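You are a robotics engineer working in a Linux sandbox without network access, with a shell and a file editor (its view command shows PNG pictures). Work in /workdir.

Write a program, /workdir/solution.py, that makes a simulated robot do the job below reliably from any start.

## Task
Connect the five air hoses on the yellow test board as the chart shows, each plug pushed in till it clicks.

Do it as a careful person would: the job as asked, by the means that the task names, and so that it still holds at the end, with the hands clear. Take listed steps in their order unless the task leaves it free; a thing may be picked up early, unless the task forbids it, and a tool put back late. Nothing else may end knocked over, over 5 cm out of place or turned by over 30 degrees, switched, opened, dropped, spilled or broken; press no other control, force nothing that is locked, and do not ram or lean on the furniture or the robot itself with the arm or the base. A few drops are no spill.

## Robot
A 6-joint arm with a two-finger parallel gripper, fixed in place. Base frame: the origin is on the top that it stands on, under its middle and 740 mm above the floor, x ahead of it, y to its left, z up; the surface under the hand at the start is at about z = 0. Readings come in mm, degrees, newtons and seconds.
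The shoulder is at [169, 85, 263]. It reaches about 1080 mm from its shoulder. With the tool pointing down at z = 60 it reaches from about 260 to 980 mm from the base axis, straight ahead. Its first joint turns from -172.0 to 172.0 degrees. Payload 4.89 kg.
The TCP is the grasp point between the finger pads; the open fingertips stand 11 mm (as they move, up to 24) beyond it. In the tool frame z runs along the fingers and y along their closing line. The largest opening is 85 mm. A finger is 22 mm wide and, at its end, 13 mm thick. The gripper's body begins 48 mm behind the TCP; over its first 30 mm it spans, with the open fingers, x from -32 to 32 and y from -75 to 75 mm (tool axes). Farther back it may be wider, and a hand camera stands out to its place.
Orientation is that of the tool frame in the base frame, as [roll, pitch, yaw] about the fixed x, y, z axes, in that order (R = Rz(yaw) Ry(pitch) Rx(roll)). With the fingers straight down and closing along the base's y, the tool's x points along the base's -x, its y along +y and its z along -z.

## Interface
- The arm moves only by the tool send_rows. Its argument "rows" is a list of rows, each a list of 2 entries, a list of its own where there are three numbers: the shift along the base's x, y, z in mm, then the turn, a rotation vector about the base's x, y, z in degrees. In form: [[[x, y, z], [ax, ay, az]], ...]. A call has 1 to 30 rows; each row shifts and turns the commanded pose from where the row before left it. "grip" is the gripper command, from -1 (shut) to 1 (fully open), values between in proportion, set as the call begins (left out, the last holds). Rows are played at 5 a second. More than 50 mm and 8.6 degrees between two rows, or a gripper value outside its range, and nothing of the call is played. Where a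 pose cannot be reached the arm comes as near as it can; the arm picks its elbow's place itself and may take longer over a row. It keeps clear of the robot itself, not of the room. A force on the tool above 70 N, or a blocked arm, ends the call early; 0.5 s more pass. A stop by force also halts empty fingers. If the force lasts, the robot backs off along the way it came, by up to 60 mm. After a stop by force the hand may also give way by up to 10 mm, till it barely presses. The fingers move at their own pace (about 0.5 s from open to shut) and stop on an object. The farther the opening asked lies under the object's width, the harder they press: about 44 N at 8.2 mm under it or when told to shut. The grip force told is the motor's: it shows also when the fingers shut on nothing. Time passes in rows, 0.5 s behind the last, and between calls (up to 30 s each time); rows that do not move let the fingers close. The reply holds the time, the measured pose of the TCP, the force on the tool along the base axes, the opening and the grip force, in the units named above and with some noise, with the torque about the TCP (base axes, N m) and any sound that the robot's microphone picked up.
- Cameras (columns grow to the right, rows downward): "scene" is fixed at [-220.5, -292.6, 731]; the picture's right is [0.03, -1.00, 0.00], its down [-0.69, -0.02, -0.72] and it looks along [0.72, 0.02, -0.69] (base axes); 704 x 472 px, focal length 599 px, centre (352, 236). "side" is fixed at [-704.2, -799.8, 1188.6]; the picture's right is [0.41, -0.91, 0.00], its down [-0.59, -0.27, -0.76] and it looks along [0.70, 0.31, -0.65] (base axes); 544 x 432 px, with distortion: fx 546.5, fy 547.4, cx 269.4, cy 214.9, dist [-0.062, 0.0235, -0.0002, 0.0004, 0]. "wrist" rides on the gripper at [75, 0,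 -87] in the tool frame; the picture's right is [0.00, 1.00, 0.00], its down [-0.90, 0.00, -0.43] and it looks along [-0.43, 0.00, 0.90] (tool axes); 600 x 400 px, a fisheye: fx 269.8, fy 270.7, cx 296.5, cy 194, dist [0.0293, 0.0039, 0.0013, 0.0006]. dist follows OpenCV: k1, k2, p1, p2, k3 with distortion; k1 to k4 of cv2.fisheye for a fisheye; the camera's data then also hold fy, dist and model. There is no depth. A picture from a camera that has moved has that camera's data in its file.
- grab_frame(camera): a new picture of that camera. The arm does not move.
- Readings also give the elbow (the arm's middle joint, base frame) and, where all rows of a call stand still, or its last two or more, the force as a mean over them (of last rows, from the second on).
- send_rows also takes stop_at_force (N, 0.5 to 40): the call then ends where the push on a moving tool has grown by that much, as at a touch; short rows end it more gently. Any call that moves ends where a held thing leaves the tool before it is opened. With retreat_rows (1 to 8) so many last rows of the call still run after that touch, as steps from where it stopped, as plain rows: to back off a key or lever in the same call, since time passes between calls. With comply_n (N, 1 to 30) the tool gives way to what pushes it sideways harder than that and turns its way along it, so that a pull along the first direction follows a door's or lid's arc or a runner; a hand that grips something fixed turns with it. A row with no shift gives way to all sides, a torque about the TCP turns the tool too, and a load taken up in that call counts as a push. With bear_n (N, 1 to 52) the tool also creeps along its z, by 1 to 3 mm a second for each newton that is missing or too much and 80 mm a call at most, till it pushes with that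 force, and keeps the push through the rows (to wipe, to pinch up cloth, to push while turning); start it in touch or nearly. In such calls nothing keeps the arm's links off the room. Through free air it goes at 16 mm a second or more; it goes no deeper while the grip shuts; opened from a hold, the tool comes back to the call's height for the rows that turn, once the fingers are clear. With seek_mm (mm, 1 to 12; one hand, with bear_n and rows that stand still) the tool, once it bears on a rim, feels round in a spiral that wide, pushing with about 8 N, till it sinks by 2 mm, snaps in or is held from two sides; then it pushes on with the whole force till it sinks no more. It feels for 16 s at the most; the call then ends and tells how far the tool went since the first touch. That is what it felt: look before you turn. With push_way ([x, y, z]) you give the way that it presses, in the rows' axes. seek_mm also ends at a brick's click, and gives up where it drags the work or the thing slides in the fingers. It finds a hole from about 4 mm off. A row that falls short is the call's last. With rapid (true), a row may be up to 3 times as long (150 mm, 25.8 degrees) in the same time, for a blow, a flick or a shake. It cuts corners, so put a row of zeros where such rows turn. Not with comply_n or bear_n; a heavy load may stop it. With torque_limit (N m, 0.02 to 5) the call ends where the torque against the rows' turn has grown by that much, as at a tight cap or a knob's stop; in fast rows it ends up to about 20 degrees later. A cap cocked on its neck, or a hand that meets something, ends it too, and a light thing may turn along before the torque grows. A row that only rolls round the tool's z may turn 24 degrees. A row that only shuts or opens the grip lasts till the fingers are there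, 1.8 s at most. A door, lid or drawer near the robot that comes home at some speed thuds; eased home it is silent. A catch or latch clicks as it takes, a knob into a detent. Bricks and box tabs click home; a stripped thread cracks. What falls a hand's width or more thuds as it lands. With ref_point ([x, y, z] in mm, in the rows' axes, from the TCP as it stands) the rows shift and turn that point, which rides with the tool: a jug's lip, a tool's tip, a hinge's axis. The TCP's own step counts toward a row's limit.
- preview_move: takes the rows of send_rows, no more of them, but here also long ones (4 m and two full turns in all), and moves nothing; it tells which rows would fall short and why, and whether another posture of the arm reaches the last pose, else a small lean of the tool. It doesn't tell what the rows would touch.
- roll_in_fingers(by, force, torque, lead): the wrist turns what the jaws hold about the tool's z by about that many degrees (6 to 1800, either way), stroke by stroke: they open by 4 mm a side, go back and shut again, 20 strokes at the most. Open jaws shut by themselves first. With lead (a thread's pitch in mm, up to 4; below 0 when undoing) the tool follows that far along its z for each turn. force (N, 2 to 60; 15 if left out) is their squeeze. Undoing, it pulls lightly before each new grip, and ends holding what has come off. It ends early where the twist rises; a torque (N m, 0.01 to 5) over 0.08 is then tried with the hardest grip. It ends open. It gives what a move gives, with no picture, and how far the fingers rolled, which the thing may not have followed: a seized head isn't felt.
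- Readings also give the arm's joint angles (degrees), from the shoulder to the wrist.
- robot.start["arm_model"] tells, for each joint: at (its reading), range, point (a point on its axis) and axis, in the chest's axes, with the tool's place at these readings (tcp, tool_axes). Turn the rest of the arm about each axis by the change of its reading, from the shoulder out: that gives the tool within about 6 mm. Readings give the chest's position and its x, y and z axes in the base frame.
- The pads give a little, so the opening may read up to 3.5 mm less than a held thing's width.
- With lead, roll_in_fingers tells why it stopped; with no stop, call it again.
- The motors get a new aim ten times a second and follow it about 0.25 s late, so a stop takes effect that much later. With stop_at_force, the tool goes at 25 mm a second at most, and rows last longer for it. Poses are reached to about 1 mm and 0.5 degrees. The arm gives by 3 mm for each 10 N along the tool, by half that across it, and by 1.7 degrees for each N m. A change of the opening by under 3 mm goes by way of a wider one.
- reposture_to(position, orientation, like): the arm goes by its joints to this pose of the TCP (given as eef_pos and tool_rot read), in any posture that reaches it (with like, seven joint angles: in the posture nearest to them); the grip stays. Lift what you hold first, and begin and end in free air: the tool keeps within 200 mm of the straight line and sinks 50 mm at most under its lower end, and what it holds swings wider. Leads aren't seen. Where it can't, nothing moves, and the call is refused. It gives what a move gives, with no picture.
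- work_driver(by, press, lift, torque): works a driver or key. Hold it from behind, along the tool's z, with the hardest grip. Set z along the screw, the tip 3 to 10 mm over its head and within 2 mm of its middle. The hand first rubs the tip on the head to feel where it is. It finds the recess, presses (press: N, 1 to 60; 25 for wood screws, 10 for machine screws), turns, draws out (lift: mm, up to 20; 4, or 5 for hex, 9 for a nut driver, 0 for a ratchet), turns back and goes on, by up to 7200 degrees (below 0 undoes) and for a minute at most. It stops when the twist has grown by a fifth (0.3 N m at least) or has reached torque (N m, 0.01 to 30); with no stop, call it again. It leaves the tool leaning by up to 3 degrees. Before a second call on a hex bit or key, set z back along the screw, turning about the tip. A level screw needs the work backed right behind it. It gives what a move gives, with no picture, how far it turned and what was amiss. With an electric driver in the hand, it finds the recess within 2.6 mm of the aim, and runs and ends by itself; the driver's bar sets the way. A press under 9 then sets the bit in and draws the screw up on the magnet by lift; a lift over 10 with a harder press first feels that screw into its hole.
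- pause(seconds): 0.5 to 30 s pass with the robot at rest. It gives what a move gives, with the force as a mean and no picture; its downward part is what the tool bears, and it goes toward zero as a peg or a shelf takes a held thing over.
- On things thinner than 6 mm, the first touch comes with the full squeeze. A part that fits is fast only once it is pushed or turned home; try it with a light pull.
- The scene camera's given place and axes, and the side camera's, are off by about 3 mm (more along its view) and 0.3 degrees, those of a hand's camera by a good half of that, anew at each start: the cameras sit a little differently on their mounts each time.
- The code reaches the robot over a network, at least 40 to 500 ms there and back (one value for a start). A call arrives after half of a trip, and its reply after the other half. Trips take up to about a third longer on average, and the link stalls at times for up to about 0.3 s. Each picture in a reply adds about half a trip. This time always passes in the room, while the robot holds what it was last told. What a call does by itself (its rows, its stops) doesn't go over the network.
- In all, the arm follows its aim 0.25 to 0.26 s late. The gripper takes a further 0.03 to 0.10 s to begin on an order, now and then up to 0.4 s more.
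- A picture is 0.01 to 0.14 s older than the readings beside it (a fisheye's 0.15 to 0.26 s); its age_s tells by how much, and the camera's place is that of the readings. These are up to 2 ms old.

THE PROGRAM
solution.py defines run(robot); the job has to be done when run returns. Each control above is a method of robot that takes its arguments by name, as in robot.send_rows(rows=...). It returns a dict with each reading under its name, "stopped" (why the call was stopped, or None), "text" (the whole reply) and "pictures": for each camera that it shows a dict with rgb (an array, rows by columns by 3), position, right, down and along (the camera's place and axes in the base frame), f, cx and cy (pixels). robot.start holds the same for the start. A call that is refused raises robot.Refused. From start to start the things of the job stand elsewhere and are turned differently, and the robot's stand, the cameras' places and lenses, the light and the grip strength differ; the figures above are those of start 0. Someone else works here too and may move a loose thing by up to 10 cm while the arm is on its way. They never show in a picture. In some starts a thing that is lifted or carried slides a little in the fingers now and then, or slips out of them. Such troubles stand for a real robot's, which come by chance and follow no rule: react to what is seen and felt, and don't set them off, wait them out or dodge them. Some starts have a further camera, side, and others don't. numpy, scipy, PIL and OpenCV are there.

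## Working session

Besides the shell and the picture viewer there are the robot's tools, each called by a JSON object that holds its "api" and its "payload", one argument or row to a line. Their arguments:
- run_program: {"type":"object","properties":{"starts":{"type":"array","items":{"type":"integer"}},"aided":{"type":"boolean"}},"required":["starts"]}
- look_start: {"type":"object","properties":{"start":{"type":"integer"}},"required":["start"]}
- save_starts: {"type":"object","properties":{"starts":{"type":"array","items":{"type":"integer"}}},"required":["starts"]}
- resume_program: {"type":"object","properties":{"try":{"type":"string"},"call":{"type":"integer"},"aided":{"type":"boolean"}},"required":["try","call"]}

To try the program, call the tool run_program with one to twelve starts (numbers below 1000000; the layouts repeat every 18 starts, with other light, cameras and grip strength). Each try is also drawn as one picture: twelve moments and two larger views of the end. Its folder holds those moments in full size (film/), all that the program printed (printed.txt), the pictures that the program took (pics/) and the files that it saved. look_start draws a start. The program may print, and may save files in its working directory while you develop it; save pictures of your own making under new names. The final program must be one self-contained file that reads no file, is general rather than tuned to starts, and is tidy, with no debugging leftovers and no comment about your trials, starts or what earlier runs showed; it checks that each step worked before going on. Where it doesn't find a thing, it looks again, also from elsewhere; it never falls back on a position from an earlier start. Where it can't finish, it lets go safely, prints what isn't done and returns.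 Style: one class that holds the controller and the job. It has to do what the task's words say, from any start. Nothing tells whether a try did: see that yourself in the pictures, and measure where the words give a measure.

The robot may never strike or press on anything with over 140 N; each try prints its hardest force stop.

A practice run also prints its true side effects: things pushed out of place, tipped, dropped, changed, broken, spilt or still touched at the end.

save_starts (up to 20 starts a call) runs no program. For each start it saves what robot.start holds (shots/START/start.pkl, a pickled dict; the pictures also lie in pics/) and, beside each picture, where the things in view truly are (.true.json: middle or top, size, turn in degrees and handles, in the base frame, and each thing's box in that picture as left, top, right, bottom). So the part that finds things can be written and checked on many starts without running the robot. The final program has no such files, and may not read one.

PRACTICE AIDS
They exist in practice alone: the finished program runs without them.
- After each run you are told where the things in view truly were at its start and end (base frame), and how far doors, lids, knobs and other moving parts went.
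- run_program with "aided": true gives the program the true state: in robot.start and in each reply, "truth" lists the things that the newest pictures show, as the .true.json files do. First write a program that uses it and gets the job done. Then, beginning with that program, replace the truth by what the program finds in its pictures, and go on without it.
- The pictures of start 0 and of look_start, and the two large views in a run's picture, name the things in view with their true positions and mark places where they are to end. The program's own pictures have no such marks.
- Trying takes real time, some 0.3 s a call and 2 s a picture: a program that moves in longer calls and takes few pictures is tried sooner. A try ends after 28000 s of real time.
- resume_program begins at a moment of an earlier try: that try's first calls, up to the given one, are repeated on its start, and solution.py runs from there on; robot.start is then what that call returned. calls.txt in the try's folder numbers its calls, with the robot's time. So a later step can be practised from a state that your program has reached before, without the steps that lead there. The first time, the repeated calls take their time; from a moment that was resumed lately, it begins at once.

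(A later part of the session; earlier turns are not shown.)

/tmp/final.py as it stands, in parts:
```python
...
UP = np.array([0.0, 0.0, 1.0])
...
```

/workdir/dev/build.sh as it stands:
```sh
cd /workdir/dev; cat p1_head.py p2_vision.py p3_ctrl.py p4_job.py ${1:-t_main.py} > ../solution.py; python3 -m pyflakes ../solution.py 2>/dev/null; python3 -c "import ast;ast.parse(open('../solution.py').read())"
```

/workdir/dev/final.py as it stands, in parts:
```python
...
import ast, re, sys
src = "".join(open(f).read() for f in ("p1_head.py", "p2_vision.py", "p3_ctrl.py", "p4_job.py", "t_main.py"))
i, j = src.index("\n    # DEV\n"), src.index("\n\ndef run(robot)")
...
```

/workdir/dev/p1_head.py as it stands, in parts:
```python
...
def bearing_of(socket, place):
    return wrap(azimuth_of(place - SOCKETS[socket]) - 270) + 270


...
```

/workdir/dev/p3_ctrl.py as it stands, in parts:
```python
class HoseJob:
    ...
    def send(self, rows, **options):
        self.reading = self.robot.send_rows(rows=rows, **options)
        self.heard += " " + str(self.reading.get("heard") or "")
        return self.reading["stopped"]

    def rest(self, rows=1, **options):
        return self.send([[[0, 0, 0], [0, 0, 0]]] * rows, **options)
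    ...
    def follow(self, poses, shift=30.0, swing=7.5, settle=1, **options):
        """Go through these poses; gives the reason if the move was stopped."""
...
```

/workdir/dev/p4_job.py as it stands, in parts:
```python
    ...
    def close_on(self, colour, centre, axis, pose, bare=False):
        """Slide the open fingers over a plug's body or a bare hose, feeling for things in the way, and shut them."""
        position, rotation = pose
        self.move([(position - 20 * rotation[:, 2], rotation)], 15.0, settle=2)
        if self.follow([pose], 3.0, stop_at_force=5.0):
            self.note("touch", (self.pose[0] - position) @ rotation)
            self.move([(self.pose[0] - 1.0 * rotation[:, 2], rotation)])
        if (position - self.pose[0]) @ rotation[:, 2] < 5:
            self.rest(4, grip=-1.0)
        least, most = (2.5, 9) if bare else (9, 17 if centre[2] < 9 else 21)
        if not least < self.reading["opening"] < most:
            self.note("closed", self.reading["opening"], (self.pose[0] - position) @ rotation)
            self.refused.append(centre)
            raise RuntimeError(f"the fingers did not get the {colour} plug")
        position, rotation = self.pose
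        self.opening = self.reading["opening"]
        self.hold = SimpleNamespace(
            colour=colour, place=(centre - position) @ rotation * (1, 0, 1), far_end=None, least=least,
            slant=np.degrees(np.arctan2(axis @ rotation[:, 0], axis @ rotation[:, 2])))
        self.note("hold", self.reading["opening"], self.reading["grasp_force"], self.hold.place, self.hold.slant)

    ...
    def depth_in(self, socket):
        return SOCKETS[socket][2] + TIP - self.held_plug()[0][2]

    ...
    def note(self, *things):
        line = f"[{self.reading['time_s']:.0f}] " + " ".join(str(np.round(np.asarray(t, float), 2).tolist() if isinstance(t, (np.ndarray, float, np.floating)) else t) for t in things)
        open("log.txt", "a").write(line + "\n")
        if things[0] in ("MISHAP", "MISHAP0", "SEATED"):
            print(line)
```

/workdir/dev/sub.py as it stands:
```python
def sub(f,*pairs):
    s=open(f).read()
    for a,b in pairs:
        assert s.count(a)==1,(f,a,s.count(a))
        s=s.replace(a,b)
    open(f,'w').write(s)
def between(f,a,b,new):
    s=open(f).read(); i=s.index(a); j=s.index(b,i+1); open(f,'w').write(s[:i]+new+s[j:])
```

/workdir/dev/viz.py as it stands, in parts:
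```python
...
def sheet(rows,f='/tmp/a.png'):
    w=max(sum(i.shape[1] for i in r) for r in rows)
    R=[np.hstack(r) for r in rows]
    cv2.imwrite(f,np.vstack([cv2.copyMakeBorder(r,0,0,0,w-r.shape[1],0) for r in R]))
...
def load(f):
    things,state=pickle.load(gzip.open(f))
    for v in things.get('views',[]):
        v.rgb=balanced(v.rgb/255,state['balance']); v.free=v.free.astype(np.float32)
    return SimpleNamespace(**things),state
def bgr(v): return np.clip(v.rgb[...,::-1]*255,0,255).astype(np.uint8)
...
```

```bash
cd /workdir/runs; grep "seek\|touch\|closed\|swivelled\|eased\|short\| hold " 041_start218/log.txt | cut -c1-140; ls 041_start218 | grep -v pkl; awk '{t=substr($1,2)+0; if(t>=476&&t<=500 || t>=620&&t<=690) print}' 041_start218/log.txt | cut -c1-160
```

```text
[63] hold 14.4 21.7 [-6.13, 0.0, 24.44] 49.23
[108] hold 14.5 22.2 [-4.7, 0.0, 22.28] 42.17
[173] hold 13.8 22.0 [-3.34, 0.0, 21.83] 42.0
[210] seek  it sank and bears again, or is h 11.66 [-0.67, -0.04] ['snap']
[239] hold 14.5 21.5 [-0.98, 0.0, 20.6] 42.08
[268] seek  it sank and bears again, or is h 10.77 [1.23, -1.18] ['snap']
[357] hold 14.1 22.0 [-4.38, -0.0, 20.88] 42.3
[398] seek  it sank and bears again, or is h 10.7 [-0.96, 0.33] ['snap']
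[427] hold 14.2 21.7 [0.27, -0.0, 21.22] 42.03
[462] seek  it sank and bears again, or is h 6.47 [0.23, -0.17] []
[485] hold 18.7 22.2 [-0.35, -0.0, 21.42] 42.0
[488] swivelled [1.9, 0.4, 0.3] [0.0, -0.07, -0.06] 18.2 ['snap']
[492] eased 17.6 [0.5, -3.3, 13.3]
[494] eased 17.57 [0.4, -0.2, 3.3]
[536] hold 14.0 21.4 [-4.59, 0.0, 22.19] 42.1
[575] seek  it sank and bears again, or is h 10.97 [-0.57, -0.91] ['snap']
[601] hold 19.8 21.7 [-5.03, -0.0, 22.12] 49.32
[639] seek  it sank and bears again, or is h 11.98 [0.51, -1.88] ['snap']
[655] hold 19.5 22.4 [0.01, -0.0, 20.57] 42.0
[658] swivelled [0.7, -0.5, 0.1] [0.02, -0.02, -0.02] 19.5 ['snap']
[672] hold 14.4 21.8 [-0.41, 0.0, 20.34] 41.8
[675] swivelled [1.1, -5.6, -0.2] [-0.2, -0.17, 0.08] 14.4 ['snap']
[719] hold 14.0 21.6 [-4.2, -0.0, 21.48] 49.1
[756] seek  it sank and bears again, or is h 9.4 [-0.08, -1.23] ['snap']
[783] hold 18.7 21.8 [-0.02, -0.0, 22.16] 56.22
[809] hold 14.2 21.8 [0.22, 0.0, 21.5] 56.02
[839] seek  it sank and bears again, or is h 11.84 [-0.15, -0.43] ['snap']
[886] hold 14.0 21.9 [-5.43, -0.0, 21.87] 49.1
[927] seek  it sank and bears again, or is h 11.73 [-0.54, -1.16] ['snap']
[972] hold 14.3 21.9 [-5.77, -0.0, 22.87] 48.81
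[997] seek  it sank and bears again, or is h 11.44 [-0.3, -0.44] ['snap']
calls.txt
film
film.png
log.txt
pics
printed.txt
solution.py
[476] untwist yellow 268.87 valve 3 275.0 220.0 cost 5.62
[476] grip seated valve 3 0.0 5.62 42.0 275.0
[485] hold 18.7 22.2 [-0.35, -0.0, 21.42] 42.0
[488] swivelled [1.9, 0.4, 0.3] [0.0, -0.07, -0.06] 18.2 ['snap']
[491] press False 17.47 [-2.0, -2.1, 23.4] ['snap']
[492] eased 17.6 [0.5, -3.3, 13.3]
[494] eased 17.57 [0.4, -0.2, 3.3]
[497] twist yellow 213.87
[625] feel 1 True 4.36
[625] lean 7.13 1.0 56.45
[629] push True 2.66 [-0.06, 0.73] [0.2, 0.5, -0.1] []
[639] seek  it sank and bears again, or is h 11.98 [0.51, -1.88] ['snap']
[642] press True 18.52 [0.1, -0.4, 0.1] ['snap']
[646] untwist green 300.58 valve 1 285.0 240.0 cost 5.32
[646] grip seated valve 1 0.0 5.32 42.0 285.0
[655] hold 19.5 22.4 [0.01, -0.0, 20.57] 42.0
[658] swivelled [0.7, -0.5, 0.1] [0.02, -0.02, -0.02] 19.5 ['snap']
[660] press True 15.63 [0.6, 0.3, -0.7] ['snap']
[664] untwist green 255.58 valve 1 285.0 240.0 cost 5.32
[664] grip seated valve 1 0.0 5.32 42.0 285.0
[672] hold 14.4 21.8 [-0.41, 0.0, 20.34] 41.8
[675] swivelled [1.1, -5.6, -0.2] [-0.2, -0.17, 0.08] 14.4 ['snap']
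[678] press True 12.28 [1.3, -5.9, 0.5] ['snap']
```

```bash
cd /workdir/runs; python3 - <<'E'
import glob,re,numpy as np
for d in sorted(glob.glob('039_*')+glob.glob('04*')):
    g=[];out=[];last=None
    for l in open(d+'/log.txt'):
        w=l.split()
        if w[1]=='hold': g.append(float(w[3])); last=11.5; op=float(w[2])
        if w[1]=='seek':
            m=re.search(r' (-?[\d.]+) \[',l); last=float(m.group(1))
        if w[1]=='MISHAP0' and w[2]=='rock':
            m=re.search(r' (-?[\d.]+) \[',l); last=float(m.group(1))
        if w[1]=='press' and w[2] in('True','False') and 'snap' in l:
            out.append(f"{float(w[3])-last:.0f}{'*' if op>17 else ''}")
    print(d[4:],round(np.mean(g)),' '.join(out))
E
```

```text
start157 26 0 1 1 4* 7* 1 1 2 1 -0 6* 1 5
start158 27 0 4 1 9 5* 7* 4 4* 6 5 7* 2 5 3
start160 35 0 0 0 -0 1* 4 -0* 1 0 0 0* -0 0
start161 20 2 6 -0 4 7* 5 4 4* 4 6 8* 8* 7 5 4
start164 29 -0 -0 0 0 3* 0 -0 -0* 4* 1 -0 -0 -0 0
start172 39 0 0* 0 -0* -0 -0 1* 0 -0 1 -0 0
start173 33 5 0* 1 0 0* 0 -0 1* 0 1* 1 1 2 3
start174 25 0 -0 -0 6* 0 -0 2* 0 0* 4* 2* -0 -0
start190 36 0 0* 1 -0 0* -0 0 1* 3 0 1 1* -0 -0
start191 36 4 -0 0 -0 0* 0 -0 1* -0 1* 0* 1 -0 -0
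start196 24 1 0 1 1 2* 6 5 4 3 0 4 1 1*
start208 29 3 -0 1 -0 0* -0 0 1* 4 -0 1 -0 0
start209 39 0 0 1 -0 0* 0 -0 0* -0 -0* 0* 0* -0 1
start214 42 -0 0 1 -0 1* -0 0 1 -0* 0 -0 0 0*
start216 39 0 -0 -0 -0 0* 0 0 -0 0* 3* 1* -0 0*
start217 40 -0 -0 0 0* 0* 1* -0 6* -0 -0 1* -0 0
start218 22 1 1 1 8 6* 0 7* 4* 1 -0 1 -0 1
start219 26 0 0 -0 3* 2* 0 -0 9* 4 -0* -0 1* -0* 6
start220 35 0 -0 0 0* -0 -0 1* -0 -0* 1 1 -0 -0
start221 30 -0 -0 -0 -0 2* 0 -0 0* 4 0* -0 0
start222 28 1 -0 0 1 5* 1 -0 7* 6* 1 0 1 1 1
start223 45 -0 -0 -0 0* 1* 1 0 -0 1* -0 -0 -0 -0
start224 23 1 1 0 1 0 5 6* 2 2 6* 8* 1 1 4*
start225 25 0 0 1* 1 4* 7* -0 7* 8* 7* -0 5 0 0
start228 25 0 -0 -0 0 -0 0 1* -0 0 1 1 -0 0
start231 35 1 -0 -0 -0 1* 2* -0 -0 8 -0* 3* 0 0 0
```

```bash
cd /workdir/dev; cat final_subs.py | head -60; cat final.py; python3 - <<'E'
from sub import sub
sub('p3_ctrl.py',
("""        self.heard += " " + str(self.reading.get("heard") or "")
        return self.reading["stopped"]
""","""        self.heard += " " + str(self.reading.get("heard") or "")
        if self.reading["stopped"]: self.note("stop", {k: v for k, v in options.items() if k in ("stop_at_force", "bear_n", "grip")}, self.reading["stopped"][:230])
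        return self.reading["stopped"]
"""))
E
sh build.sh
```

```text
SUBS = [
    ("bare=False, errors=errors, grow=v[6], stub=stub)", "bare=False)"),
    (", votes=(round(abs(float(lead)), 1), round(float((a[i, 2].mean() - b[j, 2].mean()) * np.sign(lead))))))", "))"),
    (", touches={other: int(n[best]) for other, n in touches.items() if n[best]})", ")"),
    ("        self.truth = reply.get(\"truth\")\n", ""),
    ("        view.raw = reply[\"pictures\"][\"wrist\"][\"rgb\"]\n", ""),
    ("touched = self.follow(", "self.follow("),
    ("stopped = self.follow([(position - (25 -", "self.follow([(position - (25 -"),
    ("for cost, spot, facing in sorted(lanes", "for _, spot, facing in sorted(lanes"),
]
"""Make the final program from the development parts."""
import ast, re, sys
src = "".join(open(f).read() for f in ("p1_head.py", "p2_vision.py", "p3_ctrl.py", "p4_job.py", "t_main.py"))
i, j = src.index("\n    # DEV\n"), src.index("\n\ndef run(robot)")
src = src[:i] + src[j:]
DEV = {"note", "keep", "tell", "film"}
def is_dev(n):
    if isinstance(n, ast.Expr) and isinstance(n.value, ast.Call) and isinstance(n.value.func, ast.Attribute):
        f = n.value.func
        return (isinstance(f.value, ast.Name) and f.value.id == "self" and f.attr in DEV) or f.attr == "print_exc"
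    if isinstance(n, ast.Import):
        return n.names[0].name == "traceback"
    return isinstance(n, ast.If) and not n.orelse and all(map(is_dev, n.body))
drop = set()
for n in ast.walk(ast.parse(src)):
    if is_dev(n):
        drop |= set(range(n.lineno, n.end_lineno + 1))
src = "".join(l for k, l in enumerate(src.splitlines(True), 1) if k not in drop)
exec(open("final_subs.py").read())
for a, b in SUBS:
    assert src.count(a) == 1, (a, src.count(a))
    src = src.replace(a, b)
out = sys.argv[1] if len(sys.argv) > 1 else "../solution.py"
open(out, "w").write(src)

# checks
tree = ast.parse(src)
for k, l in enumerate(src.splitlines(), 1):
    if len(l) > 120: print("long", k, len(l), l.strip()[:70])
    if l != l.rstrip(): print("trailing", k)
for f in ast.walk(tree):
    if isinstance(f, ast.FunctionDef):
        st = {n.id for n in ast.walk(f) if isinstance(n, ast.Name) and isinstance(n.ctx, ast.Store)}
        st |= {a.arg for a in f.args.args if a.arg != "self"}
        ld = {n.id for n in ast.walk(f) if isinstance(n, ast.Name) and isinstance(n.ctx, ast.Load)}
        if st - ld - {"_"}: print("unused in", f.name, st - ld - {"_"})
words = re.findall(r"\w+", src)
for n in ast.walk(tree):
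    names = []
    if isinstance(n, ast.FunctionDef) and not n.name.startswith("__") and n.name != "run": names = [n.name]
    if isinstance(n, (ast.Import, ast.ImportFrom)): names = [a.asname or a.name for a in n.names]
    if isinstance(n, ast.Name) and n.id.isupper(): names = [n.id]
    for name in names:
        if words.count(name) < 2: print("never used", name)
loaded = {n.attr for n in ast.walk(tree) if isinstance(n, ast.Attribute) and isinstance(n.ctx, ast.Load)}
stored = {n.attr for n in ast.walk(tree) if isinstance(n, ast.Attribute) and isinstance(n.ctx, ast.Store)}
stored |= {k.arg for n in ast.walk(tree) if isinstance(n, ast.Call) and getattr(n.func, "id", "") == "SimpleNamespace" for k in n.keywords if k.arg}
print("attributes never read:", stored - loaded)
import builtins
defined = set(dir(builtins)) | {n.id for n in ast.walk(tree) if isinstance(n, ast.Name) and isinstance(n.ctx, ast.Store)} | {n.name for n in ast.walk(tree) if isinstance(n, (ast.FunctionDef, ast.ClassDef, ast.ExceptHandler))} | {a.arg for n in ast.walk(tree) if isinstance(n, ast.arguments) for a in n.args + ([n.vararg] if n.vararg else []) + ([n.kwarg] if n.kwarg else [])} | {a.asname or a.name for n in ast.walk(tree) if isinstance(n, (ast.Import, ast.ImportFrom)) for a in n.names}
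print("undefined:", {n.id for n in ast.walk(tree) if isinstance(n, ast.Name)} - defined)
methods = {n.name for n in ast.walk(tree) if isinstance(n, ast.FunctionDef)}
print("unknown self.x:", {n.attr for n in ast.walk(tree) if isinstance(n, ast.Attribute) and getattr(n.value, "id", "") == "self"} - methods - stored)
print(len(src.splitlines()), "lines")
```

{"api": "run_program", "payload": {
  "starts": [218,161],
  "aided": true
}}

```text
start 218: the program ran to its end; ended at 1132 s after 457 calls; force stops 0; side effects: none; picture: runs/042_start218/film.png
truly, at the start (base frame, mm): green air hose middle [-15.0, 377.0, 38.0]; green hose plug middle [156.0, 406.0, 14.0], turned 36.0 degrees; green hose plug middle [-158.0, 267.0, 10.0], turned 3.0 degrees; orange air hose middle [162.0, 506.0, 5.0]; orange hose plug middle [183.0, 316.0, 7.0], turned -88.0 degrees; orange hose plug middle [127.0, 693.0, 8.0], turned 73.0 degrees; yellow air hose middle [136.0, 375.0, 6.0]; yellow hose plug middle [86.0, 191.0, 7.0], turned -88.0 degrees; yellow hose plug middle [208.0, 552.0, 8.0], turned 63.0 degrees; red air hose middle [129.0, 450.0, 8.0]; red hose plug middle [234.0, 295.0, 8.0], turned 133.0 degrees; red hose plug middle [84.0, 630.0, 7.0], turned -92.0 degrees; blue air hose middle [109.0, 569.0, 7.0]; blue hose plug middle [82.0, 382.0, 14.0], turned -180.0 degrees; blue hose plug middle [173.0, 748.0, 7.0], turned -113.0 degrees; air plan chart middle [-222.0, 431.0, 133.0], turned 74.0 degrees
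truly, at the end (base frame, mm): green air hose middle [-6.0, 296.0, 152.0]; green hose plug middle [29.0, 400.0, 61.0], turned -121.0 degrees; green hose plug middle [-30.0, 195.0, 67.0], turned 113.0 degrees; orange air hose middle [2.0, 349.0, 154.0]; orange hose plug middle [29.0, 440.0, 61.0], turned 163.0 degrees; orange hose plug middle [-30.0, 245.0, 67.0], turned -93.0 degrees; yellow air hose middle [-4.0, 401.0, 154.0]; yellow hose plug middle [-40.0, 330.0, 57.0], turned -179.0 degrees; yellow hose plug middle [29.0, 480.0, 61.0], turned 130.0 degrees; red air hose middle [2.0, 586.0, 162.0]; red hose plug middle [29.0, 520.0, 62.0], turned 69.0 degrees; red hose plug middle [-30.0, 650.0, 67.0], turned 41.0 degrees; blue air hose middle [4.0, 668.0, 152.0]; blue hose plug middle [29.0, 560.0, 61.0], turned 115.0 degrees; blue hose plug middle [-30.0, 755.0, 67.0], turned -58.0 degrees; air plan chart middle [-222.0, 431.0, 133.0], turned 74.0 degrees
Setback: the yellow plug sits badly in the fingers
[389] MISHAP RuntimeError('the yellow plug sits badly in the fingers')
[923] MISHAP0 free end not at once 0
[944] MISHAP0 replug blue
[1027] MISHAP0 sweep blue 352.74 303.0 -0.23 3.0 34.0 60.0 20.0
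[1102] MISHAP0 rock valve 5 14 11.81 ['snap'] None
[1132] SEATED 10 True setbacks 1

start 161: the program ran to its end; ended at 1264 s after 487 calls; force stops 0; side effects: none; picture: runs/042_start161/film.png
truly, at the start (base frame, mm): green air hose middle [121.0, 364.0, 7.0]; green hose plug middle [94.0, 175.0, 7.0], turned -70.0 degrees; green hose plug middle [168.0, 548.0, 7.0], turned 71.0 degrees; orange air hose middle [271.0, 404.0, 4.0]; orange hose plug middle [281.0, 213.0, 7.0], turned -77.0 degrees; orange hose plug middle [262.0, 595.0, 7.0], turned -88.0 degrees; yellow air hose middle [190.0, 396.0, 7.0]; yellow hose plug middle [112.0, 223.0, 7.0], turned -75.0 degrees; yellow hose plug middle [290.0, 558.0, 8.0], turned 55.0 degrees; red air hose middle [142.0, 417.0, 6.0]; red hose plug middle [218.0, 243.0, 7.0], turned 119.0 degrees; red hose plug middle [91.0, 601.0, 7.0], turned -99.0 degrees; blue air hose middle [195.0, 497.0, 4.0]; blue hose plug middle [231.0, 309.0, 7.0], turned -78.0 degrees; blue hose plug middle [153.0, 683.0, 7.0], turned -95.0 degrees; air plan chart middle [-233.0, 439.0, 133.0], turned 100.0 degrees
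truly, at the end (base frame, mm): green air hose middle [-5.0, 304.0, 149.0]; green hose plug middle [-30.0, 195.0, 67.0], turned 114.0 degrees; green hose plug middle [29.0, 400.0, 61.0], turned -121.0 degrees; orange air hose middle [-8.0, 344.0, 153.0]; orange hose plug middle [-30.0, 245.0, 67.0], turned 88.0 degrees; orange hose plug middle [29.0, 440.0, 61.0], turned -15.0 degrees; yellow air hose middle [-6.0, 399.0, 154.0]; yellow hose plug middle [29.0, 480.0, 61.0], turned -51.0 degrees; yellow hose plug middle [-40.0, 330.0, 57.0], turned -1.0 degrees; red air hose middle [0.0, 586.0, 162.0]; red hose plug middle [29.0, 520.0, 61.0], turned 71.0 degrees; red hose plug middle [-30.0, 650.0, 67.0], turned 40.0 degrees; blue air hose middle [-6.0, 654.0, 154.0]; blue hose plug middle [29.0, 560.0, 61.0], turned 166.0 degrees; blue hose plug middle [-30.0, 755.0, 67.0], turned -4.0 degrees; air plan chart middle [-233.0, 439.0, 133.0], turned 100.0 degrees
Setback: a move ended early (stopped in row 1: the held thing left the tool; the commanded pose is now the measured one)
[314] MISHAP RuntimeError('a move ended early (stopped in row 1: the held thing left the tool; the commanded pose is now the measured
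Setback: a move ended early (stopped in row 1: the held thing left the tool; the commanded pose is now the measured one)
[370] MISHAP RuntimeError('a move ended early (stopped in row 1: the held thing left the tool; the commanded pose is now the measured
Setback: a move ended early (stopped in row 7: the held thing left the tool; the commanded pose is now the measured one)
[621] MISHAP RuntimeError('a move ended early (stopped in row 7: the held thing left the tool; the commanded pose is now the measured
[733] MISHAP0 sweep blue 377.32 327.0 13.05 5.0 34.0 300.0 -20.0
[760] MISHAP0 free end not at once 2
[1264] SEATED 10 True setbacks 3
```

```bash
cd /workdir/runs; cat 042_start*/log.txt | grep " stop " | sed 's/^\[[0-9]*\] //' | sed 's/row [0-9]*/row N/' | cut -c1-200 | sed -E 's/[0-9]+\.[0-9] mm/X mm/g' | sort | uniq -c | sort -rn | head -30
```

```text
     22 stop {'stop_at_force': 2.0} stopped in row N: the force on the tool changed by as much as was asked; the commanded pose now lies on the row's line, as far along as the tool got
     21 stop {'stop_at_force': 4.0} stopped in row N: the force on the tool changed by as much as was asked; the commanded pose now lies on the row's line, as far along as the tool got
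     21 stop {'bear_n': 16} stopped in row N: it sank and bears again, or is held from two sides; the commanded pose is now the measured one
     16 stop {'stop_at_force': 28.0} stopped in row N: the force on the tool changed by as much as was asked; the commanded pose now lies on the row's line, as far along as the tool got
      3 stop {} stopped in row N: the held thing left the tool; the commanded pose is now the measured one
      2 stop {'stop_at_force': 5.0} stopped in row N: the force on the tool changed by as much as was asked; the commanded pose now lies on the row's line, as far along as the tool got
```

```bash
cd /workdir/runs; for f in 03[3-9]_start*/log.txt 04*_start*/log.txt; do s=${f%%/*}; n=${s##*start}; L=$((n%18)); awk -v s=$s -v L=$L '/CHOSE blue  /{on=1} /CHOSE (red|green|orange|yellow)/{on=0} on&&/ landing /{printf "%s L%d: plan %s %s %s%s c%d", (seen?" |":s),L,$4,$5,$6,"",$3; seen=1} on&&/ landed /{printf " ->%d",$(NF-1)} on&&/sweep/{printf " SWEEP"} on&&/replug/{printf " REPLUG"} END{print ""}' $f; done | grep -v "L1[0126]:\|L4:" | cut -c1-170
```

```text
034_start131 L5: plan valve 5 325.0 c54 ->370
034_start132 L6: plan valve 5 325.0 c53 ->370
034_start133 L7: plan valve 5 325.0 c55 ->370
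034_start134 L8: plan valve 5 325.0 c55 ->371
034_start135 L9: plan LIFT DOWN 275.0 c30 ->205 ->204
035_start139 L13: plan valve 5 325.0 c53 ->371
035_start140 L14: plan valve 5 325.0 c56 ->336
035_start141 L15: plan valve 5 325.0 c58 ->335
035_start143 L17: plan valve 5 325.0 c55 | L17: plan valve 5 325.0 c56 ->371
035_start144 L0: plan LIFT DOWN 275.0 c34 ->258
035_start145 L1: plan LIFT DOWN 275.0 c30 ->207
035_start146 L2: plan valve 5 325.0 c54 ->370
035_start147 L3: plan valve 5 325.0 c53 ->370


039_start157 L13: plan valve 5 325.0 c54 ->370
039_start158 L14: plan valve 5 325.0 c56 ->333
039_start161 L17: plan valve 5 325.0 c55 REPLUG | L17: plan LIFT DOWN 285.0 c96 ->301
039_start164 L2: plan valve 5 325.0 c53 ->370
041_start216 L0: plan LIFT DOWN 275.0 c33 ->268
041_start217 L1: plan LIFT DOWN 275.0 c31 ->232
041_start218 L2: plan valve 5 325.0 c53 ->370
041_start219 L3: plan valve 5 325.0 c51 REPLUG | L3: plan LIFT DOWN 285.0 c97 ->361 ->362 ->362 ->361 REPLUG | L3: plan valve 5 325.0 c98 ->374 SWEEP ->327
041_start221 L5: plan valve 5 325.0 c53 ->371
041_start222 L6: plan valve 5 325.0 c53 ->371
041_start223 L7: plan valve 5 325.0 c52 ->378 SWEEP ->365
041_start224 L8: plan valve 5 325.0 c54 ->370
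041_start225 L9: plan LIFT DOWN 275.0 c31 ->209
041_start231 L15: plan valve 5 325.0 c57 ->371
042_start161 L17: plan valve 5 325.0 c56 | L17: plan valve 5 325.0 c55 ->377 SWEEP ->362
042_start218 L2: plan valve 5 325.0 c51 REPLUG | L2: plan LIFT DOWN 285.0 c96 ->352 SWEEP ->297
```

```bash
cd /workdir/dev; cat > o81.py <<'E'
from viz import *
ims=[]
for run,t0,t1 in (('039_start161',0,2000),('041_start219',800,836),('042_start218',915,945)):
    L=open(f'../runs/{run}/log.txt').read().splitlines()
    t=[int(l[1:l.index(']')]) for l in L if 'replug blue' in l][0]
    fs=[f for f in sorted(glob.glob(f'../runs/{run}/k*_landed.pkl')) if t-40<int(f.split('/')[-1][1:5])<=t]
    row=[]
    for f in fs[:2]:
        T,s=load(f)
        P=[((np.array(x['centre'])-s['origin'])@s['axes']).round() for x in s.get('truth') or [] if x['name']=='blue hose plug']
        print(run,f[-18:],P,[round(float(bearing_of('valve 5',p))) for p in P])
        row.append(bgr(T.views[0]))
    ims.append(row)
sheet(ims)
E
python3 o81.py
```

```text
039_start161 1/k0565_landed.pkl [array([80., -0., 61.]), array([326., 127.,  16.])] [360, 387]
039_start161 1/k0582_landed.pkl [array([80., -0., 61.]), array([326., 127.,  16.])] [360, 387]
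041_start219 9/k0812_landed.pkl [array([335., 111.,  14.]), array([80., -0., 61.])] [384, 360]
041_start219 9/k0828_landed.pkl [array([335., 111.,  14.]), array([80., -0., 61.])] [384, 360]
042_start218 8/k0923_landed.pkl [array([327., 126.,  15.]), array([80., -1., 61.])] [387, 270]
042_start218 8/k0938_landed.pkl [array([327., 126.,  15.]), array([80., -1., 61.])] [387, 270]
```

View /tmp/a.png

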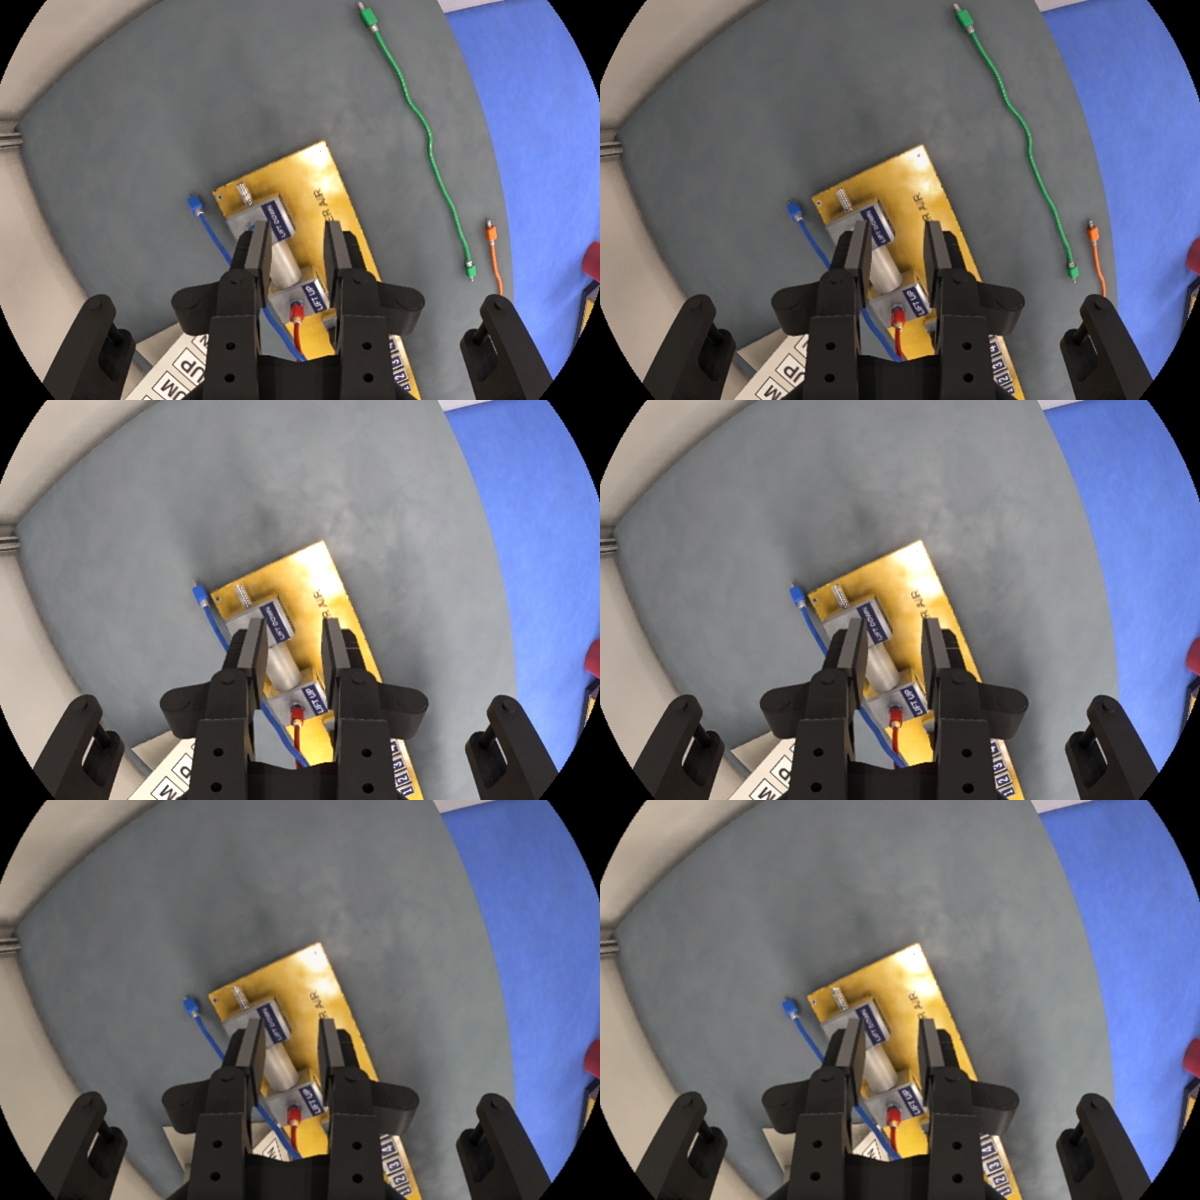

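```bash
cd /workdir/dev; python3 - <<'E'
from sub import sub
sub('p4_job.py',
("""        position, rotation = self.pose
        stopped = self.follow([(position - (25 - self.depth_in(socket)) * UP, rotation)], 1.2, stop_at_force=28.0)
""","""        position, rotation = self.pose
        force = float(np.clip(36 - self.reading["force"][2], 10, 28))
        stopped = self.follow([(position - (25 - self.depth_in(socket)) * UP, rotation)], 1.2, stop_at_force=force)
"""))
sub('p3_ctrl.py',
("""        if self.reading["stopped"]: self.note("stop",""","""        if self.reading["stopped"] and "as was asked" not in self.reading["stopped"] and "it sank" not in self.reading["stopped"]: self.note("stop","""))
E
for p in p1_head p2_vision p3_ctrl p4_job; do cp $p.py old_${p}_l.py; done
python3 final.py; cp ../solution.py final_l.py; grep -n "#" ../solution.py | cut -c1-140; grep -n "truth\|open(\|pickle\|print(" ../solution.py; tail -30 ../solution.py
```

```text
attributes never read: set()
undefined: set()
unknown self.x: set()
1857 lines
21:# The chart: which hose joins which valve to which port.
29:# A connected hose is in the hand's way at the sockets of these others, so they come first.
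33:# The board: the mouths of its sockets, and its solid parts as lowest and highest corners.
42:# The robot's own plate and the mast on it, in the base frame.
46:# A plug, along its axis from the middle of its square body toward the tip.
49:# How high over its socket's mouth a seated plug has the middle of its body, and that of its metal collar.
51:# The tip's end, and how far from a socket's axis it is when it touches the socket's outside.
54:# The free end of a hose hangs so far behind a plug that dips so much, and rests so far from a seated plug.
56:# Seen from that plug it lies on one of these bearings, and drifts by one of these parts of the plug's turn.
58:# A connected hose with more twist than this may buckle, and lie over the sockets next to its own.
60:# To lay a hose down, its plug follows this path (reach, height, dip), which keeps the free end trailing.
64:# The hand: the reach of the fingertips, the opening for a pick, and balls (x, y, z, radius) round its body.
722:    # The arm's geometry
776:    # Clearance
837:    # Moving
942:    # Looking
1047:    # Taking a plug
1203:    # Carrying
1347:    # Plugging in
1515:    # The job
1829:            print(f"Setback: {trouble}")
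1851:                    print(f"Not done: the {colour} hose is not plugged into {socket}.")
1853:            print("Not done: the last check that all plugs are home.")
        except (RuntimeError, ValueError, LookupError, TypeError, self.robot.Refused) as trouble:
            print(f"Setback: {trouble}")
            return None

    def withdraw(self):
        """Take the hand up, clear of the board and the hoses."""
        self.look_at((0, -100, 0), [(x, -70, z) for z in (385, 430) for x in (0, 100, -100)], (270, 250, 290))

    def work(self):
        done = False
        for _ in range(MOST_STEPS):
            done = self.attempt(self.step)
            if done or self.setbacks == MOST_SETBACKS:
                break
            if done is None:
                self.recover()
        if self.hold:
            self.recover()
        if self.calibrated:
            self.attempt(self.withdraw)
        for colour, sockets in PLAN.items():
            for socket in sockets:
                if socket not in self.seated:
                    print(f"Not done: the {colour} hose is not plugged into {socket}.")
        if not done and len(self.seated) == len(SOCKETS):
            print("Not done: the last check that all plugs are home.")


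def run(robot):
    HoseJob(robot).work()
```

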